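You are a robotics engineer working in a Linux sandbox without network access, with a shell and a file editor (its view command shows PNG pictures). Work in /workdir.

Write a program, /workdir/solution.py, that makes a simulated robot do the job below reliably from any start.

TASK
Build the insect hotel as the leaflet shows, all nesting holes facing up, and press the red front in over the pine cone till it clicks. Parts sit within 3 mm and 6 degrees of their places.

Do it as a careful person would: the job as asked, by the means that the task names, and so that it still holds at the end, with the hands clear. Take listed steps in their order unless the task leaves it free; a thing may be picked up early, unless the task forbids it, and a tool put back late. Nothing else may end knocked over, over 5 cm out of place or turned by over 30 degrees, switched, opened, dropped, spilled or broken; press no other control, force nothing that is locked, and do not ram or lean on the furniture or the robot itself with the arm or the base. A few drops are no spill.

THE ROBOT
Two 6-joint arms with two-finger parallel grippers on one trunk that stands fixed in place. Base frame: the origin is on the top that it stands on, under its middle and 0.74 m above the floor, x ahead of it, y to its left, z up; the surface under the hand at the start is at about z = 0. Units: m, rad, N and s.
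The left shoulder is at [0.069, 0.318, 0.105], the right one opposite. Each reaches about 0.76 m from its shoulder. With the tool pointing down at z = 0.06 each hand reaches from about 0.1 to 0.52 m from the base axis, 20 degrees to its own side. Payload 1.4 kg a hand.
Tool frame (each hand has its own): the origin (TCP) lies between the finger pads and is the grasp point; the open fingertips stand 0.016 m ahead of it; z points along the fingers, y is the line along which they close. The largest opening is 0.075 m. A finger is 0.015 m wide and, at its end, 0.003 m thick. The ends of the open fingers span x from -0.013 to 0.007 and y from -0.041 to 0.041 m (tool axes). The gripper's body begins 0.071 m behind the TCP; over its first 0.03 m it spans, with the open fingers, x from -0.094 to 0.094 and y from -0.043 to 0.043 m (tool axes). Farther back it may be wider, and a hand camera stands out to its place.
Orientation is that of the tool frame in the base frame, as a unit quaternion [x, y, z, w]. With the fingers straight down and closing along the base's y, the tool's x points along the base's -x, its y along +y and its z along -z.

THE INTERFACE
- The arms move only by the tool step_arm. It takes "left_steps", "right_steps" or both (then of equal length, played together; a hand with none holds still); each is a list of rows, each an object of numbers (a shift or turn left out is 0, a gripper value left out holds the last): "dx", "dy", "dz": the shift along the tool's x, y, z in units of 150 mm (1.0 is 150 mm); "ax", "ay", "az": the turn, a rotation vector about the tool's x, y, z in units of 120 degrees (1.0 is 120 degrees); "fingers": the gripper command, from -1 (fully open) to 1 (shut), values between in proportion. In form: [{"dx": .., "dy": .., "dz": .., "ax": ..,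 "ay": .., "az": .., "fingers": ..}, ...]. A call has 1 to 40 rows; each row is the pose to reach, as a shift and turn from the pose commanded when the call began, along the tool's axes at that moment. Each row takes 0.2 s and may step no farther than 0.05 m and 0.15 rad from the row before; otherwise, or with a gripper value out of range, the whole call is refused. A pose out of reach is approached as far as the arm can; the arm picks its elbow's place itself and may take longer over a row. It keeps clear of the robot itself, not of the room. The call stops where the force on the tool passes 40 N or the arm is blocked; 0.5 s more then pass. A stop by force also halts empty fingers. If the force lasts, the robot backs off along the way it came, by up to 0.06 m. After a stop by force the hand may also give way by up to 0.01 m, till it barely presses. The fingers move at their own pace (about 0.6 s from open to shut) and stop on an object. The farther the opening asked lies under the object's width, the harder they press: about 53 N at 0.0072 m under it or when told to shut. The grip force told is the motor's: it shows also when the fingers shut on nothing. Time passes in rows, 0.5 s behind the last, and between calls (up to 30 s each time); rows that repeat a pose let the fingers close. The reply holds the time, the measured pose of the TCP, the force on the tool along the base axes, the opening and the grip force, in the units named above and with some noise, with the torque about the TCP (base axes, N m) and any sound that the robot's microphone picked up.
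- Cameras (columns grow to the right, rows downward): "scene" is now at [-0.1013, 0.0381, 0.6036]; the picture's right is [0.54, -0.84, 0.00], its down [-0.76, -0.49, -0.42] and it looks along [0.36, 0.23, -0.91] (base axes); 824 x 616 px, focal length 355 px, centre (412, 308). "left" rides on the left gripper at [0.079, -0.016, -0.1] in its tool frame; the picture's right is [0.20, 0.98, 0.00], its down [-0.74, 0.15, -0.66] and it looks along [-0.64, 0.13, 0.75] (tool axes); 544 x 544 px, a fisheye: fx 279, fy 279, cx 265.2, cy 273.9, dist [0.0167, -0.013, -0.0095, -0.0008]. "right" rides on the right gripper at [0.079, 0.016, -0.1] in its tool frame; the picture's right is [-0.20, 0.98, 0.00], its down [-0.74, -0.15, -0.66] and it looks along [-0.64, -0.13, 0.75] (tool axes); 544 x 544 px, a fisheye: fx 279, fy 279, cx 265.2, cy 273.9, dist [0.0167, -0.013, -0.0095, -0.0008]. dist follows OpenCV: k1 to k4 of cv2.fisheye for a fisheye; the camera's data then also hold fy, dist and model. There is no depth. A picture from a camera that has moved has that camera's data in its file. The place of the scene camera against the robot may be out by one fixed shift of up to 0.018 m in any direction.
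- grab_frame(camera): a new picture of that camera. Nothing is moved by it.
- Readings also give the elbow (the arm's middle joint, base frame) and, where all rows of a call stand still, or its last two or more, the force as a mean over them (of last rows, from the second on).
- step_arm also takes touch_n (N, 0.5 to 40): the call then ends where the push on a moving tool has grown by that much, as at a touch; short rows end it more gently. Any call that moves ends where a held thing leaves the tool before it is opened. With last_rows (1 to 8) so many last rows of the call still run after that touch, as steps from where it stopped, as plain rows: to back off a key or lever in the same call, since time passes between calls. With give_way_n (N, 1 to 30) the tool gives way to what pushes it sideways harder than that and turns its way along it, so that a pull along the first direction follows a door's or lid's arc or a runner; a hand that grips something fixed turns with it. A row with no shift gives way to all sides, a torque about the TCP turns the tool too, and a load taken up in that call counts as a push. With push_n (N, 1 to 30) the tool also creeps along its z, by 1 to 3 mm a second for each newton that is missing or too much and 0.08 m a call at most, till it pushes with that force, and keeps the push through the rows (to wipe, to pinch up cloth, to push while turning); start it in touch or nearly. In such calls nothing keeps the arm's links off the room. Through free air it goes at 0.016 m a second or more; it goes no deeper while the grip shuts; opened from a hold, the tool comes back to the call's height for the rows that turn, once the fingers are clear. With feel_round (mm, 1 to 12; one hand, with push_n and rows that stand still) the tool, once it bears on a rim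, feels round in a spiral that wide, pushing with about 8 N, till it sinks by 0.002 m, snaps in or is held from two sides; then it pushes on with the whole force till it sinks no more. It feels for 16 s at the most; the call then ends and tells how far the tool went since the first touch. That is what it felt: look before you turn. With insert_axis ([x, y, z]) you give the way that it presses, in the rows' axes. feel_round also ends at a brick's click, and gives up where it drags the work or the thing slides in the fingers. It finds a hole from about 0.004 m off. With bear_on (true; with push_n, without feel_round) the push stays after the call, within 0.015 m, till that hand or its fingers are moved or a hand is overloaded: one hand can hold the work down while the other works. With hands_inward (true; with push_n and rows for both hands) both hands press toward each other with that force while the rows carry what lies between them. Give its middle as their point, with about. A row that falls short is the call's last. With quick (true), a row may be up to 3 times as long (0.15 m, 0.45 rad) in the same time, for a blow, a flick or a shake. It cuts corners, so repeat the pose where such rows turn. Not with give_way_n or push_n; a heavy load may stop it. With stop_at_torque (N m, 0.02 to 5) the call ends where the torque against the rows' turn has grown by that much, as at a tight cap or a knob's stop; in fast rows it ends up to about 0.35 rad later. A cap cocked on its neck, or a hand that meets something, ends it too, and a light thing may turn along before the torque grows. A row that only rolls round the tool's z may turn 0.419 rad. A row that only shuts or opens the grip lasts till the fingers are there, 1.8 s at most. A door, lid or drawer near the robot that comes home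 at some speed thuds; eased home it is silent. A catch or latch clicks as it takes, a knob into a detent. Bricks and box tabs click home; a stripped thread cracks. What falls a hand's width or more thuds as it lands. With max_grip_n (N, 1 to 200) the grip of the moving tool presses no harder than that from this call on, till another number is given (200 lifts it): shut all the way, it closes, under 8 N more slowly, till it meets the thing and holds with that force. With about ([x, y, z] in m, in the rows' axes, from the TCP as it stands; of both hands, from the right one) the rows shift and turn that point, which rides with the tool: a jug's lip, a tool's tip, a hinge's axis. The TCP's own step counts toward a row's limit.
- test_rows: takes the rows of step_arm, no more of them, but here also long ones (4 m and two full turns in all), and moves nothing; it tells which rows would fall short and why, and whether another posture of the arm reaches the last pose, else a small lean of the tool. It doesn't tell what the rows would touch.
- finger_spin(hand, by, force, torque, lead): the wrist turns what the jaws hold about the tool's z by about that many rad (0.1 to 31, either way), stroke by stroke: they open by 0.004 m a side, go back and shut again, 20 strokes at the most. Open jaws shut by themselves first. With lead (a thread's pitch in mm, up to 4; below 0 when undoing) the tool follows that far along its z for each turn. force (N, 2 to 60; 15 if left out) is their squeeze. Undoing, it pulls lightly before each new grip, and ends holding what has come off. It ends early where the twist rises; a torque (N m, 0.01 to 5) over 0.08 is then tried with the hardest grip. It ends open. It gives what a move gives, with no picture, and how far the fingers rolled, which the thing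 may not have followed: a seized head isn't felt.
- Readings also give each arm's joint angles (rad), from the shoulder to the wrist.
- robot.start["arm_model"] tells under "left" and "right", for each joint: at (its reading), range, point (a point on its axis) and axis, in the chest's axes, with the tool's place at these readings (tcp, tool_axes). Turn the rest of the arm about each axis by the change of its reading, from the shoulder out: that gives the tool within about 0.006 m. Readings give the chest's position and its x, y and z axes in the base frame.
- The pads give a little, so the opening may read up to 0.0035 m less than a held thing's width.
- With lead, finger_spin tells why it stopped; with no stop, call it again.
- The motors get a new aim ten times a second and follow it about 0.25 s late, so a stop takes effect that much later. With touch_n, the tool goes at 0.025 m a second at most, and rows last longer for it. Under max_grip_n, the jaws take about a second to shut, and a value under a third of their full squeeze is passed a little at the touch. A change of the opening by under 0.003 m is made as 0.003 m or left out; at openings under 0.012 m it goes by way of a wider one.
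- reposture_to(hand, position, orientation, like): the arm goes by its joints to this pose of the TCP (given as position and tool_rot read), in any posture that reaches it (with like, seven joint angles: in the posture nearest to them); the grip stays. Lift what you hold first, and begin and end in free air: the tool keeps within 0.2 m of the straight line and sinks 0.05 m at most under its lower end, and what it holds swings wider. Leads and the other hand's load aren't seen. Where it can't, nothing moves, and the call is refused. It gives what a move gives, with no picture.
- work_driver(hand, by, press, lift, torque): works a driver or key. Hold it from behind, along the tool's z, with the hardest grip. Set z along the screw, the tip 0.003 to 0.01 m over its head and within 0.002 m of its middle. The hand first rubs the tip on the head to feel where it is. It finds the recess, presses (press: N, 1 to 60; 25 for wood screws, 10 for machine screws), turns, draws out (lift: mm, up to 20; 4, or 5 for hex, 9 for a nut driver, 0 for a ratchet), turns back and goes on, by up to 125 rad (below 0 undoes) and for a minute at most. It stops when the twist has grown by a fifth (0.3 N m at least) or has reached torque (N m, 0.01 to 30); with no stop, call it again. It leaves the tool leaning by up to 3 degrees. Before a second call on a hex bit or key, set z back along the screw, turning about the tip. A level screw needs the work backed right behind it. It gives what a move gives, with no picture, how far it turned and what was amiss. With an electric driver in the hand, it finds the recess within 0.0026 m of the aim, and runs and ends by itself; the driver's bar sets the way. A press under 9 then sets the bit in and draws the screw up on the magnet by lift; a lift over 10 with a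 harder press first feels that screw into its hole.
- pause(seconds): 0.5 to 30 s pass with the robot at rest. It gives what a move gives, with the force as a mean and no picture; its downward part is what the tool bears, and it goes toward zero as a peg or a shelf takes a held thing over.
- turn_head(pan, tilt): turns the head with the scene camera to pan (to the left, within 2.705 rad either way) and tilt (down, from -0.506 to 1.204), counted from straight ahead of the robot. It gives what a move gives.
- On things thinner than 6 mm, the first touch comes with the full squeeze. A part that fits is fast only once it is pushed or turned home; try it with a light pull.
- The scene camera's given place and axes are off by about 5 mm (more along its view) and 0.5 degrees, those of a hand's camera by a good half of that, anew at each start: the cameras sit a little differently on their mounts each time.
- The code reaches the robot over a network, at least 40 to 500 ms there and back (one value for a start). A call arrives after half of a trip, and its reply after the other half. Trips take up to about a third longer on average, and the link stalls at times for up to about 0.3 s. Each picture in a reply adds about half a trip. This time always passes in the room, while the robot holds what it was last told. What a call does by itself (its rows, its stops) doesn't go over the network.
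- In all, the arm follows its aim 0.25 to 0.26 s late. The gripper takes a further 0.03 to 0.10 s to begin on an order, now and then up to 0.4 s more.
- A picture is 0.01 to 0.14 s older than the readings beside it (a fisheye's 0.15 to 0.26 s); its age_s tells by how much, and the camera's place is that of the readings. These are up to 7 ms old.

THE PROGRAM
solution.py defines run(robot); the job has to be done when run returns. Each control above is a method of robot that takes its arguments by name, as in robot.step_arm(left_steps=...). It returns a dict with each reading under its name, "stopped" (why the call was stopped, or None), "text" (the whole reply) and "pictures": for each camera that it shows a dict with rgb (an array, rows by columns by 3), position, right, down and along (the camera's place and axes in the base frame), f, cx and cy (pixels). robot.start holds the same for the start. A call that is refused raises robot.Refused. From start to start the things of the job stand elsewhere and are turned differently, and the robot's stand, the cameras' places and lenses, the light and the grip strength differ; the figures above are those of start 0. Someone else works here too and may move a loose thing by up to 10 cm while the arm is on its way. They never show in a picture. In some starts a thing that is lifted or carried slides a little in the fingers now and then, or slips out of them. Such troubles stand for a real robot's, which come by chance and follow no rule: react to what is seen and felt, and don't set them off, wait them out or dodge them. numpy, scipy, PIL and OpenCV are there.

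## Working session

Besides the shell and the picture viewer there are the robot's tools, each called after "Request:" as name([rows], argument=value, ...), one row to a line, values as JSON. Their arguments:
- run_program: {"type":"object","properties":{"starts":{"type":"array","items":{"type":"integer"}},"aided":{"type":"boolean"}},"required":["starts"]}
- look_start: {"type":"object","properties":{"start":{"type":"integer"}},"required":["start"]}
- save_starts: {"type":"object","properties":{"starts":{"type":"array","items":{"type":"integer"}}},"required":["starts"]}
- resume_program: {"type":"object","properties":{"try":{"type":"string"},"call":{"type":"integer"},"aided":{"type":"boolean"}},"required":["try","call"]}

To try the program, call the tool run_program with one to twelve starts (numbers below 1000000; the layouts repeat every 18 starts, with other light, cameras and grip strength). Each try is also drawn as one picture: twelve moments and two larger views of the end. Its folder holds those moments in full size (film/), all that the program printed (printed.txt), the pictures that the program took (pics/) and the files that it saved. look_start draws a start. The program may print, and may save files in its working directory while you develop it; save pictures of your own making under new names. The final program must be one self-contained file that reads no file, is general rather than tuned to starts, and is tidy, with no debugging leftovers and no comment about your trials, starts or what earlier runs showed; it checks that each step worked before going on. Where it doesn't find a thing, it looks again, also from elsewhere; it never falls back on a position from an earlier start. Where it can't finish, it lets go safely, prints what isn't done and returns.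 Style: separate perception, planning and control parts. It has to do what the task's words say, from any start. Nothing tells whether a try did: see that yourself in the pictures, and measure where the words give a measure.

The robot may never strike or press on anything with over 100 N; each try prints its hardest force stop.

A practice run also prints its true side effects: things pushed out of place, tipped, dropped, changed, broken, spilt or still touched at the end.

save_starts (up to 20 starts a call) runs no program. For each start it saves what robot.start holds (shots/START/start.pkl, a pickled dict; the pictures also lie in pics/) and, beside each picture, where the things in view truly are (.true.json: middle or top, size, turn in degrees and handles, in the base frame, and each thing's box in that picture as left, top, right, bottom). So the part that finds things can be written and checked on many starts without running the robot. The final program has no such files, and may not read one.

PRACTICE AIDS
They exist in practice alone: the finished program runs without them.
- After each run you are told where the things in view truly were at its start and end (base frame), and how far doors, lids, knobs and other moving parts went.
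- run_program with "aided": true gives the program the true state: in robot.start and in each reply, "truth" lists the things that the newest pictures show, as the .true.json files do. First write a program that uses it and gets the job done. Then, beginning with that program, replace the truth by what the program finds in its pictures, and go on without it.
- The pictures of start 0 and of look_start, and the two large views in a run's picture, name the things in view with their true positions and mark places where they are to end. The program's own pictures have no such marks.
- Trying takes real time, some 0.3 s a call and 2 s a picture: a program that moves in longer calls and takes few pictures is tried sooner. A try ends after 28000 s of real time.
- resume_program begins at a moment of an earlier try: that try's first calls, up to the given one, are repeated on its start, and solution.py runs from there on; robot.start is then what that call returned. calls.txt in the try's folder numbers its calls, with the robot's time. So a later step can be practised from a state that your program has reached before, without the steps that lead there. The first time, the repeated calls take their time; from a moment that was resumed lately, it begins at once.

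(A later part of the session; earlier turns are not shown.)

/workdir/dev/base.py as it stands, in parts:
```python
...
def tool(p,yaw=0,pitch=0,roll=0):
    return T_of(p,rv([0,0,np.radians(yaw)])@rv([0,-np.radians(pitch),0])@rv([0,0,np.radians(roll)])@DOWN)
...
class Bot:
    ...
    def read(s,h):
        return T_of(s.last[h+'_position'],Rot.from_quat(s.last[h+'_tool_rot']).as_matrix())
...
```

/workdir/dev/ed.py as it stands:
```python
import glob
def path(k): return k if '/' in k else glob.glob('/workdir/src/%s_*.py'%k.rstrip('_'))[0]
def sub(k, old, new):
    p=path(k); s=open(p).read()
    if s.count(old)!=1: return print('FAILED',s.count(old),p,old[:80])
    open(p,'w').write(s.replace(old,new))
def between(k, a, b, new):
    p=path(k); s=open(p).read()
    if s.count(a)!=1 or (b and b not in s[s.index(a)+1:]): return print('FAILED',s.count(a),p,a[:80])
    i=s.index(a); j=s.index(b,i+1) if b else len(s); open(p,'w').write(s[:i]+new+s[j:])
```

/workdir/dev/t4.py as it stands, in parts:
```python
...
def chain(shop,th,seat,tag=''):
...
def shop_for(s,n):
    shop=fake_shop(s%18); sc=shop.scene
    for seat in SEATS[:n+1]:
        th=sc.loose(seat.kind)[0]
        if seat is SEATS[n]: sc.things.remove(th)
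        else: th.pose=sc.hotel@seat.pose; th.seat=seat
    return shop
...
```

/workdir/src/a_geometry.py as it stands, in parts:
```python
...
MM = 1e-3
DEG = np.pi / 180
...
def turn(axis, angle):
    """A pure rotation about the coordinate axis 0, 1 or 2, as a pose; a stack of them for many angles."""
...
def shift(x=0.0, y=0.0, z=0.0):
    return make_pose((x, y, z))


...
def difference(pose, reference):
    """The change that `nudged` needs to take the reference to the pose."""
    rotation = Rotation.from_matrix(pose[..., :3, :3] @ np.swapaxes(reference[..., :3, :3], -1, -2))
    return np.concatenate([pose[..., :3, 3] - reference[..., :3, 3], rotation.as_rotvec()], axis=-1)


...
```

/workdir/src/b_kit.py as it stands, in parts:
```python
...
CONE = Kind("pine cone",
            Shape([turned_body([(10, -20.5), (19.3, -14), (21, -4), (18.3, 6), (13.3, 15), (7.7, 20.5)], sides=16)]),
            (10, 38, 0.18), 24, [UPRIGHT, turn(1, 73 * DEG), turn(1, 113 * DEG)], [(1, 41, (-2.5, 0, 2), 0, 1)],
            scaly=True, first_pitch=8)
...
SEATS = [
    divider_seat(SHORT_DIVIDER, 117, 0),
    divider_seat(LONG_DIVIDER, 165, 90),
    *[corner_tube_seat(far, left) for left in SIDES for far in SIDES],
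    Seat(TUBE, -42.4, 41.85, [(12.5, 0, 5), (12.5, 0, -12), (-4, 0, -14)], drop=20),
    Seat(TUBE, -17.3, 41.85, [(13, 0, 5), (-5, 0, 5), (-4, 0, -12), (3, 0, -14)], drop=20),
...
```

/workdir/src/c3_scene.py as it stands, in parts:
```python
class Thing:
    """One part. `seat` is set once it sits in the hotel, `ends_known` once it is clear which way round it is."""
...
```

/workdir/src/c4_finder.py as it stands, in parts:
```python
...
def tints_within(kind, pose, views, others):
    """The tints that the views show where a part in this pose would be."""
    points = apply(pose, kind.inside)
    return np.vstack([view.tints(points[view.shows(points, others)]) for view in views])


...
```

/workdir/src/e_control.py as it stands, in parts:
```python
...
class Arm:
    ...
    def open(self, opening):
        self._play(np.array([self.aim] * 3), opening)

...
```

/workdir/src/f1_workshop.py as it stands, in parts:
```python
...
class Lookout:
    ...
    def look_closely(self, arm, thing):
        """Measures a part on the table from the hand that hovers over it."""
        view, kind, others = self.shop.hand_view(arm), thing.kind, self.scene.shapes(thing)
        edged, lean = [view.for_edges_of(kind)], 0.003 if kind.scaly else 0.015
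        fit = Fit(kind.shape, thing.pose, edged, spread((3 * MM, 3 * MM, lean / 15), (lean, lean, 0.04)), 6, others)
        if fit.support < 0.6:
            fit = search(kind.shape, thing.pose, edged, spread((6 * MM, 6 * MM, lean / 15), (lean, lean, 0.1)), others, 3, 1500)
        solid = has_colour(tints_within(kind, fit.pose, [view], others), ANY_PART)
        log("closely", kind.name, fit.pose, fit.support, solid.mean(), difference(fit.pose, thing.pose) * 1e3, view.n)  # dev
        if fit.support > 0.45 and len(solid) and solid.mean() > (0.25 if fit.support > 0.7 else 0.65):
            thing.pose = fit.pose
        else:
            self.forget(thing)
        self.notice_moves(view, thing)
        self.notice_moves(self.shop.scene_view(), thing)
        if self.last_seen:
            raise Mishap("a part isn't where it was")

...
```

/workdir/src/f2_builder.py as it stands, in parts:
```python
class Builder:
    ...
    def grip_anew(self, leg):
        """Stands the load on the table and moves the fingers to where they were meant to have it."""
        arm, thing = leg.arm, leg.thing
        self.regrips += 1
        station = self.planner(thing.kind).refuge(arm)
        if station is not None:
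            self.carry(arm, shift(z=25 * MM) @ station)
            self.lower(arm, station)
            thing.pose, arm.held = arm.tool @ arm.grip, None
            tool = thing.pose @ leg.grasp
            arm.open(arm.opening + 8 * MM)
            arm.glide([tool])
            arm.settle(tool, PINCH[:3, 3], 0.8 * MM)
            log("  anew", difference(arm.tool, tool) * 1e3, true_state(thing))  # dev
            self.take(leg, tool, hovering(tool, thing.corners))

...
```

```bash
cd /workdir; for d in runs/039_*25[0-57-9]; do echo "== $d"; grep -h "GAUGE\|stood\|CONE\|MISHAP\|anew" $d/log.txt | cut -c1-120; done; for s in 256 276; do echo == $s; grep -h "LEG\|closely\|at grasp\|shut\|GAUGE\|stood\|CONE\|MISHAP\|anew\|put down\|forget\|ends\|plan \|stop" runs/039_start$s/log.txt | cut -c1-220 | head -42; done
```

```text
== runs/039_start250
  87  447 MISHAP a part isn't where it was
 118  535 GAUGE 2.32 pinch [96.0 0.0 42.5] [2.5, 0.2, 0.5]
 129  560   anew [-0.80 -0.02 0.18 0.96 -1.54 -0.21] TRUE-believed [0.14 0.17 -1.28] tilt 0 []
 137  580 GAUGE 0.758 pinch [93.5 0.0 44.1] [1.6, -0.8, -0.8]
 140  587   stood [0.50 -0.27 -0.35 1.75 0.31 -0.37] [94.0 -0.3 42.3] [-0.2, 0.4, 0.3]
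 148  606 CONE 0.245 0.967 [-0.90 -0.50] TRUE-believed [0.67 -2.47 0.50] tilt 0 [] 46
== runs/039_start251
  80  256 GAUGE 0.517 pinch [94.5 0.0 41.2] [2.1, -0.6, 0.3]
  91  284   anew [-0.46 -0.36 -0.38 -2.13 2.83 0.37] TRUE-believed [-1.0 4.2 1.4] tilt 0 []
  99  308 GAUGE -1.2 pinch [92.3 0.0 43.5] [1.0, -0.9, -0.3]
 102  314   stood [0.2 -0.0 0.1 -2.4 -1.8 -3.8] [92.5 -0.1 42.1] [0.4, -0.5, 0.5]
 109  329 CONE 0.262 0.967 [-0.00 -0.20] TRUE-believed [0.15 -0.80 0.50] tilt 0 [] 34
== runs/039_start252
  83  382 MISHAP the left arm was stopped on its way
 116  463 GAUGE -1.67 pinch [89.6 -0.0 41.3] [0.7, -0.5, -0.5]
 124  487   anew [0.15 -0.49 -0.44 -1.10 -1.25 -0.95] TRUE-believed [2.36 1.43 -1.79] tilt 0 []
 132  512 GAUGE -1.25 pinch [92.6 0.0 42.4] [1.3, -0.8, -0.4]
 137  521   stood [1.0 0.3 2.5 -0.2 -7.2 0.3] [93.7 0.3 43.3] [0.5, -0.1, 1.4]
 144  532 CONE 0.123 1 [1.50 -0.20] TRUE-believed [1.41 -0.89 0.50] tilt 0 [] 43
 146  537 CONE 0.151 0.967 [1.20 -0.20] TRUE-believed [0.61 -0.57 0.50] tilt 0 [] 44
== runs/039_start253
  75  353 MISHAP a part isn't where it was
  98  417 GAUGE -0.172 pinch [93.0 0.0 40.7] [2.3, -0.9, 0.7]
 105  438   anew [-0.28 0.01 -0.60 2.17 -0.07 0.54] TRUE-believed [-0.70 -3.06 1.30] tilt 0 []
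 112  457 GAUGE -0.723 pinch [92.9 -0.0 42.2] [0.7, 0.0, 0.5]
 117  465   stood [0.16 -0.43 0.72 -2.68 2.79 3.19] [93.0 -0.4 41.4] [0.0, 0.2, 0.5]
 124  479 CONE 0.251 0.967 [0.60 0.40] TRUE-believed [0.85 -1.11 0.50] tilt 0 [] 40
== runs/039_start254
  83  389 MISHAP the left arm was stopped on its way
 151  571 GAUGE -0.528 pinch [92.3 0.0 41.6] [2.0, 0.0, -0.2]
 160  592   anew [-0.73 -0.10 -0.06 -1.92 2.24 -0.87] TRUE-believed [2.62 0.89 1.05] tilt 0 []
 168  614 GAUGE -0.353 pinch [93.5 -0.0 44.1] [0.8, -0.1, -0.7]
 173  621   stood [1.14 -0.52 2.33 2.82 1.04 -0.90] [94.6 -0.5 44.9] [-0.9, -0.3, -0.1]
 180  634 CONE 0.286 0.967 [1.50 -1.40] TRUE-believed [1.32 -1.97 0.50] tilt 0 [] 55
== runs/039_start255
  85  334 GAUGE -0.938 pinch [93.0 -0.0 39.0] [1.5, 0.4, -0.1]
  95  363   anew [0.01 0.07 0.79 0.58 0.06 -0.09] TRUE-believed [0.76 0.81 -1.54] tilt 0 []
 103  385 GAUGE -0.231 pinch [93.1 0.0 43.2] [1.6, -1.0, 0.5]
 106  391   stood [0.5 -0.0 1.2 -4.7 -2.0 -5.8] [93.6 -0.1 42.9] [0.2, -0.2, 0.9]
 113  404 CONE 0.289 1 [0.30 -0.20] TRUE-believed [0.16 -1.34 0.50] tilt 0 [] 34
== runs/039_start257
  81  366 GAUGE 1.34 pinch [96.2 0.0 40.8] [1.6, -0.7, -0.8]
  92  390   anew [-0.76 0.42 1.42 -0.00 -0.22 2.85] TRUE-believed [0.10 1.39 0.10] tilt 0 []
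  95  396 MISHAP the fingers didn't close on the pine cone
 120  456 GAUGE 1.92 pinch [95.5 0.0 39.5] [1.8, -0.8, -0.5]
 131  481   anew [-0.70 -0.10 0.03 -2.43 2.77 1.88] TRUE-believed [0.77 2.37 2.10] tilt 0 []
 138  503 GAUGE 0.372 pinch [92.6 -0.0 43.3] [2.4, -1.2, 0.7]
 141  510   stood [0.25 0.83 0.04 -0.73 -1.89 -0.56] [92.9 0.8 41.9] [-0.3, 0.5, -0.7]
 148  522 CONE 0.284 1 [0.60 -0.21] TRUE-believed [0.83 0.40 0.50] tilt 0 [] 44
== runs/039_start259
  91  471 GAUGE -0.0516 pinch [92.3 -0.0 40.2] [1.7, -0.6, -0.4]
 100  496   anew [0.3 -0.3 0.1 -2.2 -0.8 -4.3] TRUE-believed [-0.57 0.74 -1.07] tilt 0 []
 108  521 GAUGE -0.202 pinch [94.0 0.0 42.7] [2.9, 0.5, 0.5]
 110  527   stood [0.35 0.59 0.99 -0.61 -0.84 -2.00] [94.3 0.6 42.2] [0.3, -0.1, 1.3]
 117  539 CONE 0.18 1 [0.60 0.10] TRUE-believed [1.04 -0.07 0.50] tilt 0 [] 38
== 256
  60  267 plan pine cone 0.736 [0.6 inf]
  66  297 ends pine cone <447.5 291.5 32.2 yaw0.0 lean-0.0,-0.0> TRUE-believed [-0.02 -0.34 0.80] tilt 0 []
  66  298 plan pine cone 0.736 [0.6 inf]
  66  298 LEG pine cone left <447.5 291.5 32.2 yaw0.0 lean-0.0,-0.0> grasp <445.7 298.4 40.8 yaw105.0 lean7.0,-26.9 DOWN> to None
  70  312 closely pine cone <447.2 291.5 32.1 yaw-0.5 lean-0.0,-0.0> 0.623 0.967 [-0.3 -0.1 -0.1 -0.2 0.0 -8.8] 27
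  73  316 at grasp [1.08 0.55 0.92] TRUE-believed [0.33 -0.27 0.88] tilt 0 []
  74  318 shut 39.3 41 [0.3 0.4 -2.6 -2.5 3.5 -2.0]
  79  335 GAUGE -0.198 pinch [93.0 0.0 39.9] [1.4, -0.3, 0.2]
  85  363 put down [0.41 0.55 3.15 -0.17 -2.68 1.48]
  87  365   anew [-0.49 0.04 -0.28 -2.13 0.31 -1.45] TRUE-believed [-1.41 0.45 -2.65] tilt 0 []
  88  367 shut 38.8 41 [-0.1 0.6 1.2 -1.4 6.3 3.0]
  93  384   ! left 19 stopped: stopped in row 8 (left hand): the held thing left the tool; the commanded pose is now the measured one
  93  384 MISHAP the left arm was stopped on its way
  94  385 forget pine cone <396.9 200.1 122.0 yaw75.0 lean2.4,-2.1>
 105  413 plan pine cone inf [0.6 inf]
 117  441 ends pine cone <501.1 230.9 14.8 yaw177.2 lean48.1,-2.4 DOWN> TRUE-believed [-0.04 -2.13 3.17] tilt 135 []
 117  445 plan pine cone inf [0.6 inf]
 117  450 LEG reed bundle left <365.5 263.8 45.9 yaw0.4 lean0.0,0.0> grasp <365.8 262.9 80.9 yaw-74.6 lean-0.0,-0.0 DOWN> to <157.0 -6.3 34.0 yaw0.0 lean0.0,0.0>
 121  464 closely reed bundle <361.6 270.1 46.2 yaw2.1 lean0.2,-0.1> 0.315 0.533 [-3.9 6.2 0.3 2.8 2.6 28.9] 40
 121  464 forget reed bundle <365.5 263.8 45.9 yaw0.4 lean0.0,0.0>
 122  465 MISHAP a part isn't where it was
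 132  492 plan pine cone inf [0.6 inf]
 132  496 LEG reed bundle left <370.7 293.3 46.2 yaw10.0 lean-0.2,0.1> grasp <370.7 292.4 81.2 yaw-80.0 lean0.2,-0.1 DOWN> to <157.0 -6.3 34.0 yaw0.0 lean0.0,0.0>
 136  509 closely reed bundle <370.6 293.4 47.0 yaw10.7 lean0.4,-0.7> 0.654 1 [-0.1 0.1 0.8 13.6 10.4 12.5] 46
 139  513 at grasp [0.47 -0.46 -0.49] TRUE-believed [-0.03 0.49 -0.95] tilt 0 []
 140  515 shut 47.2 47.5 [0.09 -0.50 -2.59 1.61 2.12 -0.48]
 149  536 put down [-1.2 -0.7 -1.8 -4.2 0.4 4.1]
 151  544 plan pine cone inf [0.6 inf]
 151  552 LEG bamboo tube left <479.1 384.7 46.3 yaw9.3 lean-0.1,0.2> grasp <475.6 386.1 81.5 yaw159.4 lean18.8,-7.1 DOWN> to <231.8 -22.0 46.0 yaw0.0 lean0.0,0.0>
 153  562 closely bamboo tube <478.0 384.9 46.9 yaw9.8 lean2.3,-0.5> 0.708 1 [-1.1 0.3 0.6 11.6 42.6 7.6] 50
 156  565 at grasp [0.03 -0.89 -0.41] TRUE-believed [0.36 -0.98 -0.94] tilt 0 []
 157  568 shut 23 24 [-0.4 -0.6 0.9 4.5 -1.1 1.7]
 166  592 put down [0.3 0.3 -1.8 -3.5 0.1 -4.6]
 168  599 plan pine cone inf [0.6 inf]
 168  599 MISHAP no plan for pine cone
 168  599 forget pine cone <501.1 230.9 14.8 yaw177.2 lean48.1,-2.4 DOWN>
 180  639 plan pine cone inf [0.6 inf]
 193  676 ends pine cone <500.2 231.2 18.6 yaw178.3 lean48.5,-2.7 DOWN> TRUE-believed [0.80 -2.40 -0.63] tilt 135 []
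 193  679 plan pine cone inf [0.6 inf]
 193  679 MISHAP no plan for pine cone
 193  679 forget pine cone <500.2 231.2 18.6 yaw178.3 lean48.5,-2.7 DOWN>
 205  719 plan pine cone inf [0.6 inf]
== 276
  65  386 plan pine cone 4.43 [inf 0.6]
  70  416 ends pine cone <471.0 5.7 33.1 yaw0.0 lean0.0,0.0> TRUE-believed [0.55 0.10 -0.11] tilt 0 []
  70  416 plan pine cone 2.91 [inf 0.6]
  70  416 LEG pine cone right <471.0 5.7 33.1 yaw0.0 lean0.0,0.0> grasp <464.1 7.5 41.7 yaw165.0 lean26.9,-7.0 DOWN> to None
  72  421 closely pine cone <471.0 5.7 33.1 yaw0.0 lean0.0,0.0> 0 nan [0.00 0.00 0.00 0.00 0.00 0.00] 27
  72  421 forget pine cone <471.0 5.7 33.1 yaw0.0 lean0.0,0.0>
  73  423 MISHAP a part isn't where it was
  84  459 plan pine cone 2.4 [inf 0.6]
  90  476 ends pine cone <472.5 6.2 32.6 yaw0.0 lean-0.0,-0.0> TRUE-believed [-0.95 -0.45 0.43] tilt 0 []
  90  481 plan pine cone 3.86 [inf 0.6]
  90  481 LEG pine cone right <472.5 6.2 32.6 yaw0.0 lean-0.0,-0.0> grasp <465.6 8.1 41.2 yaw165.0 lean27.0,-7.0 DOWN> to None
  93  494 closely pine cone <472.5 6.2 32.6 yaw0.0 lean-0.0,-0.0> 0 nan [0.00 0.00 0.00 0.00 0.00 0.00] 35
  93  494 forget pine cone <472.5 6.2 32.6 yaw0.0 lean-0.0,-0.0>
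  94  495 MISHAP a part isn't where it was
 105  530 plan pine cone 2.9 [inf 0.6]
 111  548 ends pine cone <471.3 5.8 32.5 yaw0.0 lean0.0,-0.0> TRUE-believed [0.29 -0.05 0.48] tilt 0 []
 111  552 plan pine cone 3.86 [inf 0.6]
 111  552 LEG pine cone left <471.3 5.8 32.5 yaw0.0 lean0.0,-0.0> grasp <466.1 8.8 41.8 yaw150.0 lean15.5,-8.9 DOWN> to <180.5 -1.4 20.5 yaw0.0 lean0.0,0.0>
 113  558 closely pine cone <471.3 5.8 32.5 yaw0.0 lean0.0,-0.0> 0 nan [0.00 0.00 0.00 0.00 0.00 0.00] 43
 113  558 forget pine cone <471.3 5.8 32.5 yaw0.0 lean0.0,-0.0>
 114  559 MISHAP a part isn't where it was
 125  593 plan pine cone 2.85 [inf 0.6]
 131  610 ends pine cone <471.1 6.0 32.8 yaw0.0 lean0.0,-0.0> TRUE-believed [0.51 -0.20 0.17] tilt 0 []
 131  610 plan pine cone 3.42 [inf 0.6]
 131  610 LEG pine cone right <471.1 6.0 32.8 yaw0.0 lean0.0,-0.0> grasp <464.2 7.8 41.4 yaw165.0 lean27.0,-7.0 DOWN> to None
 134  620 closely pine cone <471.1 6.0 32.8 yaw0.0 lean0.0,-0.0> 0 nan [0.00 0.00 0.00 0.00 0.00 0.00] 51
 134  620 forget pine cone <471.1 6.0 32.8 yaw0.0 lean0.0,-0.0>
 135  621 MISHAP a part isn't where it was
 146  660 plan pine cone 1.92 [inf 0.6]
 153  683 ends pine cone <472.6 6.8 32.4 yaw-0.0 lean0.0,0.0> TRUE-believed [-1.05 -1.03 0.57] tilt 0 []
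 153  687 plan pine cone 4.11 [inf 0.6]
 153  687 LEG pine cone right <472.6 6.8 32.4 yaw-0.0 lean0.0,0.0> grasp <465.7 8.7 41.0 yaw165.0 lean26.9,-7.0 DOWN> to None
 155  694 closely pine cone <472.6 6.8 32.4 yaw-0.0 lean0.0,0.0> 0 nan [0.00 0.00 0.00 0.00 0.00 0.00] 59
 155  694 forget pine cone <472.6 6.8 32.4 yaw-0.0 lean0.0,0.0>
 156  695 MISHAP a part isn't where it was
 167  731 plan pine cone 2.85 [inf 0.6]
 173  748 ends pine cone <471.2 5.7 32.8 yaw0.0 lean0.0,-0.0> TRUE-believed [0.36 0.12 0.24] tilt 0 []
 173  751 plan pine cone 3.54 [inf 0.6]
 173  751 LEG pine cone right <471.2 5.7 32.8 yaw0.0 lean0.0,-0.0> grasp <464.3 7.5 41.4 yaw165.0 lean27.0,-7.0 DOWN> to None
 176  764 closely pine cone <471.2 5.7 32.8 yaw0.0 lean0.0,-0.0> 0 nan [0.00 0.00 0.00 0.00 0.00 0.00] 67
 176  764 forget pine cone <471.2 5.7 32.8 yaw0.0 lean0.0,-0.0>
 177  766 MISHAP a part isn't where it was
```

```bash
cd /workdir; for s in 252 254 257; do echo == $s; grep -h "LEG\|closely\|at grasp\|shut\|GAUGE\|stood\|CONE\|MISHAP\|anew\|put down\|forget\|ends\|stop" runs/039_start$s/log.txt | cut -c1-200 | head -22; done; grep -h "shut" runs/0[23][0-9]_*/log.txt | awk '$5==41' | wc -l; grep -l "forget pine cone <[0-9.-]* [0-9.-]* \(1[0-9][0-9]\|[5-9][0-9]\)" runs/0[23][0-9]_*/log.txt
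```

```text
== 252
  72  364 ends pine cone <397.8 437.8 32.9 yaw0.0 lean0.0,0.0> TRUE-believed [2.60 -1.46 0.07] tilt 0 []
  72  364 LEG pine cone left <397.8 437.8 32.9 yaw0.0 lean0.0,0.0> grasp <399.7 430.9 41.5 yaw-75.0 lean-7.0,26.9 DOWN> to None
  74  369 closely pine cone <398.1 433.4 32.9 yaw1.9 lean0.0,0.0> 0.54 0.967 [0.3 -4.4 -0.0 -0.1 0.1 33.3] 27
  79  373 at grasp [0.83 -0.20 0.50] TRUE-believed [2.28 2.98 0.11] tilt 0 []
  80  376 shut 38.8 41 [0.34 0.11 -0.91 0.89 1.27 1.50]
  83  382   ! left 29 stopped: stopped in row 15 (left hand): the held thing left the tool; the commanded pose is now the measured one
  83  382 MISHAP the left arm was stopped on its way
  84  383 forget pine cone <380.0 346.9 117.4 yaw-41.1 lean3.6,5.9>
 103  428 ends pine cone <405.7 386.7 33.3 yaw-0.0 lean0.0,0.1> TRUE-believed [1.68 -0.33 -0.29] tilt 0 []
 103  428 LEG pine cone left <405.7 386.7 33.3 yaw-0.0 lean0.0,0.1> grasp <402.1 392.9 41.9 yaw120.0 lean13.5,-24.0 DOWN> to None
 107  442 closely pine cone <404.2 389.3 33.2 yaw4.4 lean0.0,0.1> 0.547 0.867 [-1.5 2.6 -0.1 -0.0 -0.4 77.1] 36
 110  446 at grasp [-1.09 1.37 0.64] TRUE-believed [3.18 -2.91 -0.23] tilt 0 []
 111  448 shut 39.6 41 [-1.7 1.5 -1.2 3.1 4.6 5.1]
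 116  463 GAUGE -1.67 pinch [89.6 -0.0 41.3] [0.7, -0.5, -0.5]
 122  485 put down [1.6 1.6 2.3 15.5 -6.9 -2.2]
 124  487   anew [0.15 -0.49 -0.44 -1.10 -1.25 -0.95] TRUE-believed [2.36 1.43 -1.79] tilt 0 []
 125  488 shut 39.2 41 [0.45 -0.39 -0.14 -1.11 -1.28 -0.95]
 132  512 GAUGE -1.25 pinch [92.6 0.0 42.4] [1.3, -0.8, -0.4]
 137  521   stood [1.0 0.3 2.5 -0.2 -7.2 0.3] [93.7 0.3 43.3] [0.5, -0.1, 1.4]
 144  532 CONE 0.123 1 [1.50 -0.20] TRUE-believed [1.41 -0.89 0.50] tilt 0 [] 43
 146  537 CONE 0.151 0.967 [1.20 -0.20] TRUE-believed [0.61 -0.57 0.50] tilt 0 [] 44
== 254
  72  364 ends pine cone <448.3 197.1 31.3 yaw-0.0 lean-0.1,-0.1> TRUE-believed [1.48 1.21 1.69] tilt 0 []
  72  365 LEG pine cone left <448.3 197.1 31.3 yaw-0.0 lean-0.1,-0.1> grasp <446.5 204.0 39.9 yaw105.0 lean7.0,-26.9 DOWN> to None
  76  376 closely pine cone <448.0 197.7 31.3 yaw0.4 lean-0.1,-0.1> 0.638 1 [-0.3 0.6 -0.0 0.2 0.0 6.5] 27
  79  380 at grasp [-0.42 0.75 -0.57] TRUE-believed [1.79 0.63 1.69] tilt 0 []
  80  383 shut 39.4 41 [-0.2 0.9 -1.9 2.3 3.7 5.8]
  83  389   ! left 26 stopped: stopped in row 8 (left hand): the held thing left the tool; the commanded pose is now the measured one
  83  389 MISHAP the left arm was stopped on its way
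  84  390 forget pine cone <448.5 197.0 135.7 yaw1.2 lean-0.1,0.1>
 107  460 ends pine cone <454.0 173.8 29.7 yaw112.2 lean16.4,-52.7 DOWN> TRUE-believed [0.76 0.51 0.31] tilt 113 []
 107  464 LEG pine cone left <454.0 173.8 29.7 yaw112.2 lean16.4,-52.7 DOWN> grasp <453.1 169.3 38.5 yaw105.3 lean7.6,17.3 DOWN> to <252.1 498.5 22.5 yaw120.0 lean-28.6,55.9 LYING>
 109  471 closely pine cone <455.0 174.8 29.7 yaw112.1 lean16.3,-52.7 DOWN> 0.688 1 [1.00 1.07 0.00 -0.17 -0.02 -2.19] 38
 112  474 at grasp [-0.18 0.33 0.02] TRUE-believed [-0.24 -0.56 0.31] tilt 113 []
 113  477 shut 40 41 [-0.4 1.0 -2.2 1.7 4.4 3.9]
 121  497 put down [-0.3 1.3 3.0 6.2 -0.6 -0.4]
 123  500 forget pine cone <252.1 498.5 22.5 yaw77.5 lean-28.6,55.9 LYING>
 137  533 ends pine cone <262.5 480.3 20.0 yaw-0.0 lean0.0,-0.1> TRUE-believed [0.60 0.22 0.98] tilt 0 []
 137  533 LEG pine cone left <262.5 480.3 20.0 yaw-0.0 lean0.0,-0.1> grasp <260.7 473.4 28.6 yaw-105.0 lean7.0,27.0 DOWN> to None
 141  545 closely pine cone <263.4 479.2 20.1 yaw-0.0 lean0.0,-0.0> 0.752 1 [0.89 -1.05 0.03 -0.32 -0.13 -0.82] 48
 144  549 at grasp [-0.70 -0.74 -0.23] TRUE-believed [-0.29 1.26 0.95] tilt 0 []
 145  551 shut 40 41 [-0.79 -0.44 -0.93 -3.09 1.35 -2.82]
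 151  571 GAUGE -0.528 pinch [92.3 0.0 41.6] [2.0, 0.0, -0.2]
 157  590 put down [0.4 0.1 -0.5 4.5 -4.1 -4.2]
== 257
  66  329 ends pine cone <460.5 192.0 32.1 yaw0.0 lean-0.0,-0.0> TRUE-believed [0.19 1.24 0.95] tilt 0 []
  66  330 LEG pine cone left <460.5 192.0 32.1 yaw0.0 lean-0.0,-0.0> grasp <460.5 199.1 40.7 yaw90.0 lean0.0,-28.0 DOWN> to None
  70  342 closely pine cone <460.4 190.9 32.0 yaw-0.1 lean-0.1,-0.0> 0.657 0.933 [-0.09 -1.04 -0.06 0.00 -0.29 -1.11] 27
  75  346 at grasp [-0.54 -1.22 0.59] TRUE-believed [0.29 2.28 1.01] tilt 0 []
  76  349 shut 40.6 41 [-0.5 -1.3 -1.7 -1.6 7.2 -1.8]
  81  366 GAUGE 1.34 pinch [96.2 0.0 40.8] [1.6, -0.7, -0.8]
  87  387 put down [0.9 -0.4 0.4 1.4 -3.8 -1.4]
  92  390   anew [-0.76 0.42 1.42 -0.00 -0.22 2.85] TRUE-believed [0.10 1.39 0.10] tilt 0 []
  93  393   ! left 4 stopped: stopped in row 4 (left hand): the held thing left the tool; the commanded pose is now the measured one
  93  393 shut 0 41 [-0.7 2.7 5.1 5.3 -6.2 7.6]
  95  396 forget pine cone <425.5 507.5 20.9 yaw44.9 lean-0.2,-0.1>
  95  396 MISHAP the fingers didn't close on the pine cone
 108  426 ends pine cone <442.5 495.3 18.8 yaw-0.0 lean-0.0,0.0> TRUE-believed [0.14 0.70 2.17] tilt 0 []
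 108  426 LEG pine cone left <442.5 495.3 18.8 yaw-0.0 lean-0.0,0.0> grasp <435.4 495.3 27.4 yaw180.0 lean28.0,-0.0 DOWN> to None
 110  429 closely pine cone <444.4 493.1 18.8 yaw-1.1 lean-0.0,0.0> 0.731 0.967 [1.9 -2.2 -0.1 -0.2 0.1 -19.1] 37
 113  433 at grasp [0.74 -0.74 -0.76] TRUE-believed [-1.72 2.97 2.23] tilt 0 []
 114  435 shut 40.3 41 [0.1 -0.9 -3.0 -1.1 -1.5 -4.0]
 120  456 GAUGE 1.92 pinch [95.5 0.0 39.5] [1.8, -0.8, -0.5]
 127  478 put down [0.2 -0.4 -1.6 2.5 -6.2 1.5]
 131  481   anew [-0.70 -0.10 0.03 -2.43 2.77 1.88] TRUE-believed [0.77 2.37 2.10] tilt 0 []
 132  483 shut 39.4 41 [-1.22 0.30 0.85 1.93 2.72 1.01]
 138  503 GAUGE 0.372 pinch [92.6 -0.0 43.3] [2.4, -1.2, 0.7]
180
runs/024_start54/log.txt
runs/024_start55/log.txt
runs/024_start56/log.txt
runs/024_start57/log.txt
runs/024_start58/log.txt
runs/024_start59/log.txt
runs/024_start60/log.txt
runs/024_start61/log.txt
runs/024_start62/log.txt
runs/024_start64/log.txt
runs/037_start240/log.txt
runs/039_start252/log.txt
runs/039_start254/log.txt
runs/039_start256/log.txt
```

```bash
cd /workdir; cat dev/t4.py; cat dev/plan.py; cat src/d1_room.py
```

```text
__name__='x'
exec(open('/workdir/dev/refind.py').read())
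def chain(shop,th,seat,tag=''):
    sc=shop.scene; sc.things.append(th); PL=Planner(sc,shop.arms,shop.obstacles,th.kind); t=time.time(); o=_fmt(th.pose)
    for k in range(6):
        leg=PL.toward(seat,[th])
        if leg is None: o+=' NONE'; break
        o+=' %s%s p%d'%(leg.arm.hand[0],((leg.grasp@PINCH)[:3,3]*1e3).round().astype(int),np.degrees(np.arccos(-(th.pose@leg.grasp)[2,2])))
        if leg.station is None: o+=' SEAT'; break
        th.pose=leg.station@leg.symmetry; o+='>%s'%th.pose[2,:3].round().astype(int)
    print(tag,o,'%.0fs'%((time.time()-t)/(k+1)),flush=True); sc.things.remove(th)
def shop_for(s,n):
    shop=fake_shop(s%18); sc=shop.scene
    for seat in SEATS[:n+1]:
        th=sc.loose(seat.kind)[0]
        if seat is SEATS[n]: sc.things.remove(th)
        else: th.pose=sc.hotel@seat.pose; th.seat=seat
    return shop
if sys.argv[1]=='a':
  for s,n,p in ((57,0,'<398.6 -95.7 16.6 yaw-161.6 lean-18.4,71.6 LYING>'),(57,1,'<461.6 -304.6 35.7 yaw-174.4 lean1.4,50.6>'),(55,0,'<390.8 65.3 31.0 yaw23.2 lean23.2,-66.8 LYING>'),
    (60,18,'<395.7 -502.0 30.2 yaw-179.8 lean-0.2,89.7 LYING>'),(62,18,'<457.5 -206.9 33.6 yaw-177.4 lean-1.8,80.8 DOWN>'),(54,18,'<247.8 -40.2 51.7 yaw59.2 lean0.0,-0.0 DOWN>'),
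    (56,15,'<547.4 195.8 19.2 yaw-5.5 lean-66.4,5.1 DOWN>')):
    shop=shop_for(s,n); M=shop.scene.jig@inverse(run_hotel(rundir(s,24))); chain(shop,Thing(SEATS[n].kind,M@P(p)),SEATS[n],s)
elif sys.argv[1]=='b':
  rng=np.random.default_rng(1)
  for s in (0,1,4,2,16,10,6):
    for n in (17,18):
      shop=shop_for(s,n); sc=shop.scene; ys=[y for y in (-290,-355) if not any(abs(apply(inverse(sc.jig),t.position)[1]-y*MM)<.02 for t in sc.loose())]
      y=ys[rng.integers(len(ys))]; side=rng.choice([-1,1]) if n==18 else (1 if y==-290 else -1)
      chain(shop,Thing(BOARD,sc.jig@level_pose(.105,(y+side*25)*MM,.030,rng.normal()*.2)@turn(0,-side*np.pi/2)),SEATS[n],'%d %d key %s'%(s,n,'up' if side>0 else 'down'))
exec(open('/workdir/dev/lib.py').read())
def pitch(l): return int(round(np.degrees(np.arccos(-(l.thing.pose@l.grasp)[2,2]))))
def why(shop,th):
    k=th.kind; P=Planner(shop.scene,shop.arms,shop.obstacles,k)
    print('   ',k.name,_fmt(th.pose),np.isfinite(P._table(th.pose[None],.008,th)).sum())
    tools=(th.pose@k.symmetries[:,None]@k.grasps).reshape(-1,4,4); W=np.tile(k.widths,len(k.symmetries))
    ok=(tools[:,2,2]<-.3)&(abs(tools[:,2,1])<.55); tools=tools[ok]; W=W[ok]
    for arm in shop.arms:
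        q=arm.model.angles(tools); m=arm.kinematics.margin(q); q2=arm.model.angles(hovering(tools,apply(th.pose,k.shape.corners))); m2=arm.kinematics.margin(q2)
        ob=shop.obstacles(arm,th); F=arm.model.frames(np.nan_to_num(q)); h=headroom(F,np.minimum(W+.008,.075),ob); hb=ob.headroom(apply(tools,BODY_PROBES),2)
        sco=np.minimum(np.minimum(m,m2)-.04,h*10)
        for i in np.argsort(-sco)[:1]:
            if sco[i]>-.4: print('      ',arm.hand,'q',q[i],'m %.2f %.2f h %.1f body %.1f'%(m[i],m2[i],h[i]*1e3,hb[i]*1e3),_fmt(tools[i]))
for s in map(int,sys.argv[1:]):
    shop=fake_shop(s); sc=shop.scene; t=time.process_time(); out=[]
    for seat in SEATS:
        o=seat.kind.name.split()[-1][:3]+':'
        for n in range(6):
            B=Builder(shop,None); leg=B.planner(seat.kind).toward(seat,sc.loose(seat.kind)) or B.make_room(sc.loose(seat.kind))
            if leg is None: o+='NONE'; th=sc.loose(seat.kind)[0]; why(shop,th); break
            th=leg.thing; o+=('' if th.kind is seat.kind else 'ASIDE-'+th.kind.name[-4:])+leg.arm.hand[0].upper()+str(pitch(leg))+('w' if leg.width>.06 else '')+(lambda e:'!%.2f'%e if e<.02 else '')(leeway(leg.arm,leg.arm.model.angles(th.pose@leg.grasp)))
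            if leg.station is None: o+='/%d'%round(np.degrees(np.arccos(-leg.grasp[2,2]))) if th.pose[2,2]<.9 else ''; break
            th.pose=leg.station@leg.symmetry; o+='>' if th.pose[2,2]>.5 else '_'
        th.pose=sc.hotel@seat.pose; th.seat=seat; out.append(o)
    print(s,'%ds'%(time.process_time()-t),' '.join(out),flush=True)


# =============================================================================
# Planning
# =============================================================================

class Mishap(Exception):
    """A step can't be done or didn't work."""


class Jam(Mishap):
    """A part doesn't go into its seat."""


class Obstacles:
    """Height maps of all that stands on the table, each grown sideways by one of RADII (millimetres)."""

    RADII = (1, 4, 9, 14, 45)
    CORNER, SIZE = np.array([-450, -1000]), np.array([1400, 2000])

    def __init__(self, bodies):
        outlines = []
        for corners in bodies:
            cells = (corners[:, :2] / MM - self.CORNER).round().astype(np.int32)
            outlines.append((int(np.ceil(corners[:, 2].max() / MM - 0.2)), cv2.convexHull(cells)))
        self.maps = [np.zeros(self.SIZE[::-1], np.int16) for _ in self.RADII]
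        for height, outline in sorted(outlines, key=lambda item: item[0]):
            for heights, radius in zip(self.maps, self.RADII):
                cv2.fillConvexPoly(heights, outline, height)
                cv2.polylines(heights, [outline], True, height, 2 * radius)

    def height(self, points, level):
        cells = np.clip((points[..., :2] / MM - self.CORNER + 0.5).astype(np.int32), 0, self.SIZE - 1)
        return self.maps[level][cells[..., 1], cells[..., 0]] * MM

    def headroom(self, points, level):
        """How far each row of points can sink before it comes within that level's radius of something."""
        return (points[..., 2] - self.height(points, level)).min(axis=-1) - self.RADII[level] * MM


def surface_points(solids, spacing):
    """The solids' corners and further points all over them."""
    shares = np.array([(i, j, 16 - i - j) for i in range(17) for j in range(17 - i)]) / 16
    points = np.vstack([solid.corners for solid in solids]
                       + [shares @ solid.corners[face] for solid in solids for face in solid.hull.simplices])
    return points[np.unique((points / spacing).round(), axis=0, return_index=True)[1]]


FINGER_PROBES = [surface_points(finger_solids(20 * MM, FINGER_BULK[:2]), 5 * MM),
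                 surface_points(finger_solids(20 * MM, FINGER_BULK[1:]), 13 * MM)]
BODY_PROBES = surface_points([PALM, CAMERA_BOX, CAMERA_BRACKET], 25 * MM)
HAND_PROBES = surface_points([PALM, CAMERA_BOX, CAMERA_BRACKET, *FINGER_RAIL.solids], 25 * MM)
OWN_PROBES = MM * np.array([(7, y, z) for z in (16, -20, -56, -80, -100) for y in (-43, 0, 43)]
                           + [(x, y, z) for x in (-30, -65) for z in (-25, -56, -100) for y in (-43, 43)]
                           + [(-92, y, -56) for y in (-25, 25)])


def distance_from_box(points, low, high):
    return np.linalg.norm(points - np.clip(points, MM * np.array(low), MM * np.array(high)), axis=-1)


def leeway(arm, postures):
    """As the joints' margin, but also small where the hand or its camera comes near the upper link or an arm's foot."""
    frames = arm.kinematics.frames(np.nan_to_num(postures))
    points = apply(frames[..., -1, :, :], np.vstack([OWN_PROBES, arm.model.mount[:3, 3] + [10 * MM, 0, 0]]))
    from_link = distance_from_box(apply(inverse(frames[..., 2, :, :]), points), (0, -12, -264), (0, 12, 0)) - 44 * MM
    from_link[..., -1] -= 10 * MM
    from_shoulder = distance_from_box(apply(inverse(frames[..., 1, :, :]), points), (-40, -30, -100), (17, 30, 17)) - 28 * MM
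    points[..., 1] = np.abs(points[..., 1])
    points[..., :2] -= np.abs(arm.kinematics.base[:2])
    from_foot = np.minimum(distance_from_box(points, (-36, -100, 0), (36, 100, 60)) - 10 * MM,
                           distance_from_box(points, (0, 0, 0), (0, 0, 140)) - 58 * MM)
    return np.minimum(arm.kinematics.margin(postures), np.min([from_link, from_shoulder, from_foot], axis=(0, -1)) / 0.15)


def headroom(frames, openings, obstacles, generous=False):
    """For a stack of postures, how far the arm could sink before it comes too near to an obstacle."""
    tools, joints = frames[:, -1], frames[..., :3, 3]
    links = [joints[:, a] + share * (joints[:, b] - joints[:, a]) for a, b in ((1, 2), (2, 3), (3, 4))
             for share in (0.5, 0.75, 1)][2:]
    links += [joints[:, 4] + 55 * MM * side * frames[:, 4, :3, 0] for side in SIDES]
    rooms = [obstacles.headroom(np.stack(links, axis=1), 4),
             obstacles.headroom(apply(tools, HAND_PROBES if generous else BODY_PROBES), 2 + generous)]
    outward = tools[:, None, :3, 1] * np.reshape(openings / 2 - 10 * MM, (-1, 1, 1))
    for level, probes in enumerate(FINGER_PROBES):
        rooms.append(obstacles.headroom(apply(tools, probes) + np.sign(probes[:, 1:2]) * outward, level + generous))
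    return np.min(rooms, axis=0)


class Router:
    """Finds a way through free air for one arm, with what it holds, as a list of postures."""

    TIGHT, ROOMY, HIGH = 1, 2, 3

    def __init__(self, arm, obstacles):
        self.arm, self.obstacles = arm, obstacles
        self.load = arm.held and apply(arm.grip, surface_points(arm.held.kind.shape.solids, 10 * MM))

    def route(self, start, goal):
        """The shortest way that clears whatever part may stand on the table, or else a roomy one, or any."""
        firsts, lasts = ([end] + [via for via in self._raised(end) if self._grade(end, via, [end]) > 0][:5]
                         for end in (start, goal))
        detours = np.random.default_rng(0).uniform(np.minimum(start, goal) - [0.3, 0.6, 0.4, 0.2, 0.2, 0.3],
                                                   np.maximum(start, goal) + [0.3, 0.0, 0.1, 0.2, 0.2, 0.3], (200, 6))
        detours = detours[leeway(self.arm, detours) > 0.1]
        detours = detours[self._headroom(self.arm.model.frames(detours), True) > 30 * MM][:20]
        grade = functools.lru_cache(None)(lambda first, second: self._grade(np.array(first), np.array(second), [start, goal]))
        for wanted, middles in ((self.HIGH, [[]]), (self.ROOMY, [[]]), (self.ROOMY, detours[:, None]),
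                                (self.TIGHT, [[], *detours[:, None]])):
            ways = [list(dict.fromkeys(map(tuple, [start, first, *middle, last, goal])))
                    for first, middle, last in itertools.product(firsts, middles, lasts)]
            for way in sorted(ways, key=self._effort):
                if all(grade(*stretch) >= wanted for stretch in zip(way, way[1:])):
                    return np.array(way[1:] or way)
        raise Mishap("no free way for the arm")

    def _effort(self, way):
        """How long a way is. With a load its height counts too, for the load might fall."""
        height = self.arm.kinematics.tool(np.array(way))[:, 2, 3].max() if self.arm.held else 0
        return np.abs(np.diff(way, axis=0)).max(axis=1).sum() + 0.05 * len(way) + 10 * height

    def _raised(self, posture):
        """Postures that have the tool higher up than this one."""
        tool, across = self.arm.model.tool(posture), np.array([np.sin(posture[0]), -np.cos(posture[0]), 0])
        vias = []
        for height in (0.045, 0.08, 0.115, 0.17):
            options = self.arm.model.angles(nudged(tool, [[0, 0, height, *(lean * across)] for lean in np.arange(0, 0.8, 0.1)]))
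            vias += list(options[leeway(self.arm, options) > 0.04][:1])
        vias += [posture - change for change in ([0, 0.3, 0, 0, 0, 0], [0, 0.2, 0.3, -0.3, 0, 0], [0, 0.3, 0.4, 0, 0, 0])]
        return [via for via in vias if leeway(self.arm, via) > 0.02]

    def _headroom(self, frames, generous):
        room = headroom(frames, self.arm.opening, self.obstacles, generous)
        if self.load is not None:
            room = np.minimum(room, self.obstacles.headroom(apply(frames[:, -1], self.load), 3 if generous else 1))
        return room

    def _grade(self, first, second, ends):
        """How free a stretch is, or zero. Near the ends of the way it may be as tight as they are."""
        frames = self.arm.model.frames(np.linspace(first, second, 3 + int(np.abs(second - first).max() / 0.03)))
        ends = self.arm.model.frames(np.array(ends))
        if self._headroom(frames, False).min() < min(2 * MM, self._headroom(ends, False).min() - 0.5 * MM):
            return 0
        distance, angle = np.transpose([gap(frames[:, -1], end[-1]) for end in ends], (1, 0, 2))
        frames = frames[(distance + 0.05 * angle).min(axis=0) > 85 * MM]
        if self._headroom(frames, True).min(initial=1) < 8 * MM:
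            return self.TIGHT
        lowest = apply(frames[:, -1], FINGERTIPS if self.load is None else self.load)[..., 2].min(initial=1)
        return self.HIGH if lowest > 88 * MM else self.ROOMY


AHEAD, BESIDE_THE_FINGERS = [(-0.2, 0, 1)], [(-0.45, 0.6, 0.68), (-0.45, -0.6, 0.68)]
BEFORE_THE_FINGERS = [(0.05, y, 1) for y in (-0.5, -0.25, 0, 0.25, 0.5)]


def viewpoints(arm, point, distances, obstacles, sights=AHEAD):
    """Free postures from which the hand's camera sees the point along one of the sights, and the camera's places."""
    random = np.random.default_rng(0)
    cameras = np.tile(np.eye(4), (12000 * len(sights), 1, 1))
    cameras[:, :3, :3] = Rotation.random(len(cameras), random_state=0).as_matrix()
    in_camera = np.repeat(unit(np.array(sights)) @ arm.model.mount[:3, :3], 12000, axis=0)
    sight = np.sum(cameras[:, :3, :3] * in_camera[:, None], axis=2)
    cameras[:, :3, 3] = point - sight * random.uniform(*distances, (len(cameras), 1))
    postures = arm.model.angles(cameras[sight[:, 2] < -0.35] @ inverse(arm.model.mount), 1)
    postures = postures[(leeway(arm, postures) > 0.12) & (np.abs(postures[:, 4]) < 1.0)]
    frames = arm.model.frames(postures)
    free = headroom(frames, arm.opening, obstacles, True) > 25 * MM
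    free &= apply(frames[:, -1], np.vstack([BODY_PROBES, PINCH[:3, 3]]))[..., 2].min(axis=1, initial=1) > 125 * MM
    return postures[free], (frames[free, -1] @ arm.model.mount)[:, :3, 3]
```

```bash
cd /workdir; cp -r src bak/src_run039; cat > /tmp/e.py <<'E'
exec(open('/workdir/dev/ed.py').read())
sub('f2','''            tool = thing.pose @ leg.grasp
            arm.open(arm.opening + 8 * MM)
''','''            tool = thing.pose @ leg.grasp
            tool[2, 3] = arm.tool[2, 3]
            arm.open(arm.opening + 8 * MM)
''')
sub('f1','''        """Measures a part on the table from the hand that hovers over it."""''','''        """Measures a part on the table from the hand that hovers over it, unless its neighbours hide it."""''')
sub('f1','''solid.mean(), difference(fit.pose, thing.pose) * 1e3, view.n)  # dev
        if fit.support > 0.45 and len(solid) and solid.mean() > (0.25 if fit.support > 0.7 else 0.65):
            thing.pose = fit.pose
        else:
''','''solid.sum() / max(len(solid), 1), len(solid), fit.count, difference(fit.pose, thing.pose) * 1e3, view.n)  # dev
        if fit.support > 0.45 and len(solid) and solid.mean() > (0.25 if fit.support > 0.7 else 0.65):
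            thing.pose = fit.pose
        elif len(tints_within(kind, thing.pose, [view], others)) > 2:
''')
E
python /tmp/e.py; grep -n "def tints_within" -A12 src/*.py; sed -n '/^class Fit/,/^def search/p' src/c1_view.py
cat > dev/t13.py <<'E'
import sys; _a=sys.argv[1:]; sys.argv=['x','z']
exec(open('/workdir/dev/t4.py').read())
rng=np.random.default_rng(int(_a[0]))
for s,x,y,z,tilt,yaw in ((256,217,113,18,135,178),(256,217,113,18,135,0),(240,217,113,18,135,178),(2,217,113,18,135,178),(1,217,113,18,135,178),(2,217,113,18,113,90),(2,225,150,18,73,45)):
    shop=shop_for(s,15); sc=shop.scene
    chain(shop,Thing(CONE,sc.jig@shift(x*MM,y*MM,z*MM)@turn(2,yaw*DEG)@turn(1,tilt*DEG)),SEATS[15],'%d'%s)
E
timeout 550 python dev/t13.py 0
```

```text
src/c4_finder.py:16:def tints_within(kind, pose, views, others):
src/c4_finder.py-17-    """The tints that the views show where a part in this pose would be."""
src/c4_finder.py-18-    points = apply(pose, kind.inside)
src/c4_finder.py-19-    return np.vstack([view.tints(points[view.shows(points, others)]) for view in views])
src/c4_finder.py-20-
src/c4_finder.py-21-
src/c4_finder.py-22-def judge_holes(within, around, colour):
src/c4_finder.py-23-    """From the colours within the expected holes and around them: 1 for holes, -1 for a plain face, else 0."""
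src/c4_finder.py-24-    contrast = 1 - np.median(within[:, 0]) / max(around[:, 0].min(), 1e-3)
src/c4_finder.py-25-    return 1 if contrast > 0.3 else -int(contrast < 0.15 and has_colour(tints_of(around), colour).mean() > 0.5)
src/c4_finder.py-26-
src/c4_finder.py-27-
src/c4_finder.py-28-def judge_key(above, upon):
class Fit:
    """A shape's pose, fitted to the edges in some views.

    `prior` is the information that ties it to `expected`. `support` is the share of the outline
    that the pictures confirm, `count` the number of samples in view, `information` what they tell.
    """

    NOISE = 0.8

    def __init__(self, shape, pose, views, prior, reach=6, others=(), expected=None):
        expected = pose if expected is None else expected
        self.pose, self.support, self.count, self.information = pose, 0.0, 0, np.zeros((6, 6))
        for reach in [step for step in (24, 12, 6, 3) if step <= reach] + [2]:
            matches = [EdgeMatches(view, shape, self.pose, reach, others) for view in views]
            matches = [match for match in matches if len(match.chosen)]
            if not matches:
                self.support, self.count = 0.0, 0
                return
            for tolerance in reach * np.array([0.8, 0.6, 0.45, 0.45]):
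                gaps, weights, jacobian = self._stack(matches, tolerance)
                weighted = jacobian.T * weights / (self.NOISE * max(1.0, reach / 3)) ** 2
                self.information = weighted @ jacobian
                pull = weighted @ gaps - prior @ difference(self.pose, expected)
                self.pose = nudged(self.pose, np.linalg.solve(self.information + prior, pull))
        weights = self._stack(matches, 1.8)[1]
        self.support, self.count = np.average(weights, weights=np.concatenate([m.worth for m in matches])), len(weights)

    def _stack(self, matches, tolerance):
        return [np.concatenate(column) for column in zip(*(m.residuals(self.pose, tolerance) for m in matches))]


def edge_score(view, shape, poses, blur, others=()):
    """How well the picture's edges run along the shape's outline, for a stack of similar poses."""
    chosen, _, _, normals = view.outline(shape, poses[0], others)
    stride = 1 + len(chosen) // 150
    chosen, normals = chosen[::stride], normals[::stride]
    if len(chosen) < 8:
        return np.zeros(len(poses))
    points = shape.points[chosen] @ poses[:, :3, :3].transpose(0, 2, 1) + poses[:, None, :3, 3]
    doubled = np.stack([normals[:, 0] ** 2 - normals[:, 1] ** 2, 2 * normals[:, 0] * normals[:, 1]], axis=1)
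    return np.sum(sample(view.edge_map(blur), view.project(points)) * doubled, axis=2).mean(axis=1)


def search(shape, pose, views, prior, others=(), tries=6, samples=4000):
256 <512.0 233.0 18.0 yaw-2.0 lean-45.0,1.4 DOWN> l[2 1 2] p35>[-1  0  0] l[2 1 2] p31>[0 0 1] l[-2  0  2] p27 SEAT 2s
256 <512.0 233.0 18.0 yaw180.0 lean45.0,0.0 DOWN> NONE 3s
240 <512.0 -67.0 18.0 yaw-2.0 lean-45.0,1.4 DOWN> l[2 1 2] p35>[-1  0  0] l[2 1 2] p41>[0 0 1] r[-2  0  2] p27 SEAT 2s
2 <512.0 133.0 18.0 yaw-2.0 lean-45.0,1.4 DOWN> l[2 1 2] p35>[-1  0  0] l[2 1 2] p31>[0 0 1] r[-2  0  2] p27 SEAT 3s
1 <512.0 333.0 18.0 yaw-2.0 lean-45.0,1.4 DOWN> l[2 1 2] p35>[-1  0  0] l[-2 -1  2] p34>[0 0 1] l[-2  0  2] p27 SEAT 3s
2 <512.0 133.0 18.0 yaw-90.0 lean0.0,67.0 DOWN> NONE 4s
2 <520.0 170.0 18.0 yaw45.0 lean42.5,42.5 LYING> l[-2  1  2] p38>[-1  0  0] l[-2  1  2] p34>[0 0 1] l[-2  1  2] p27 SEAT 2s
```

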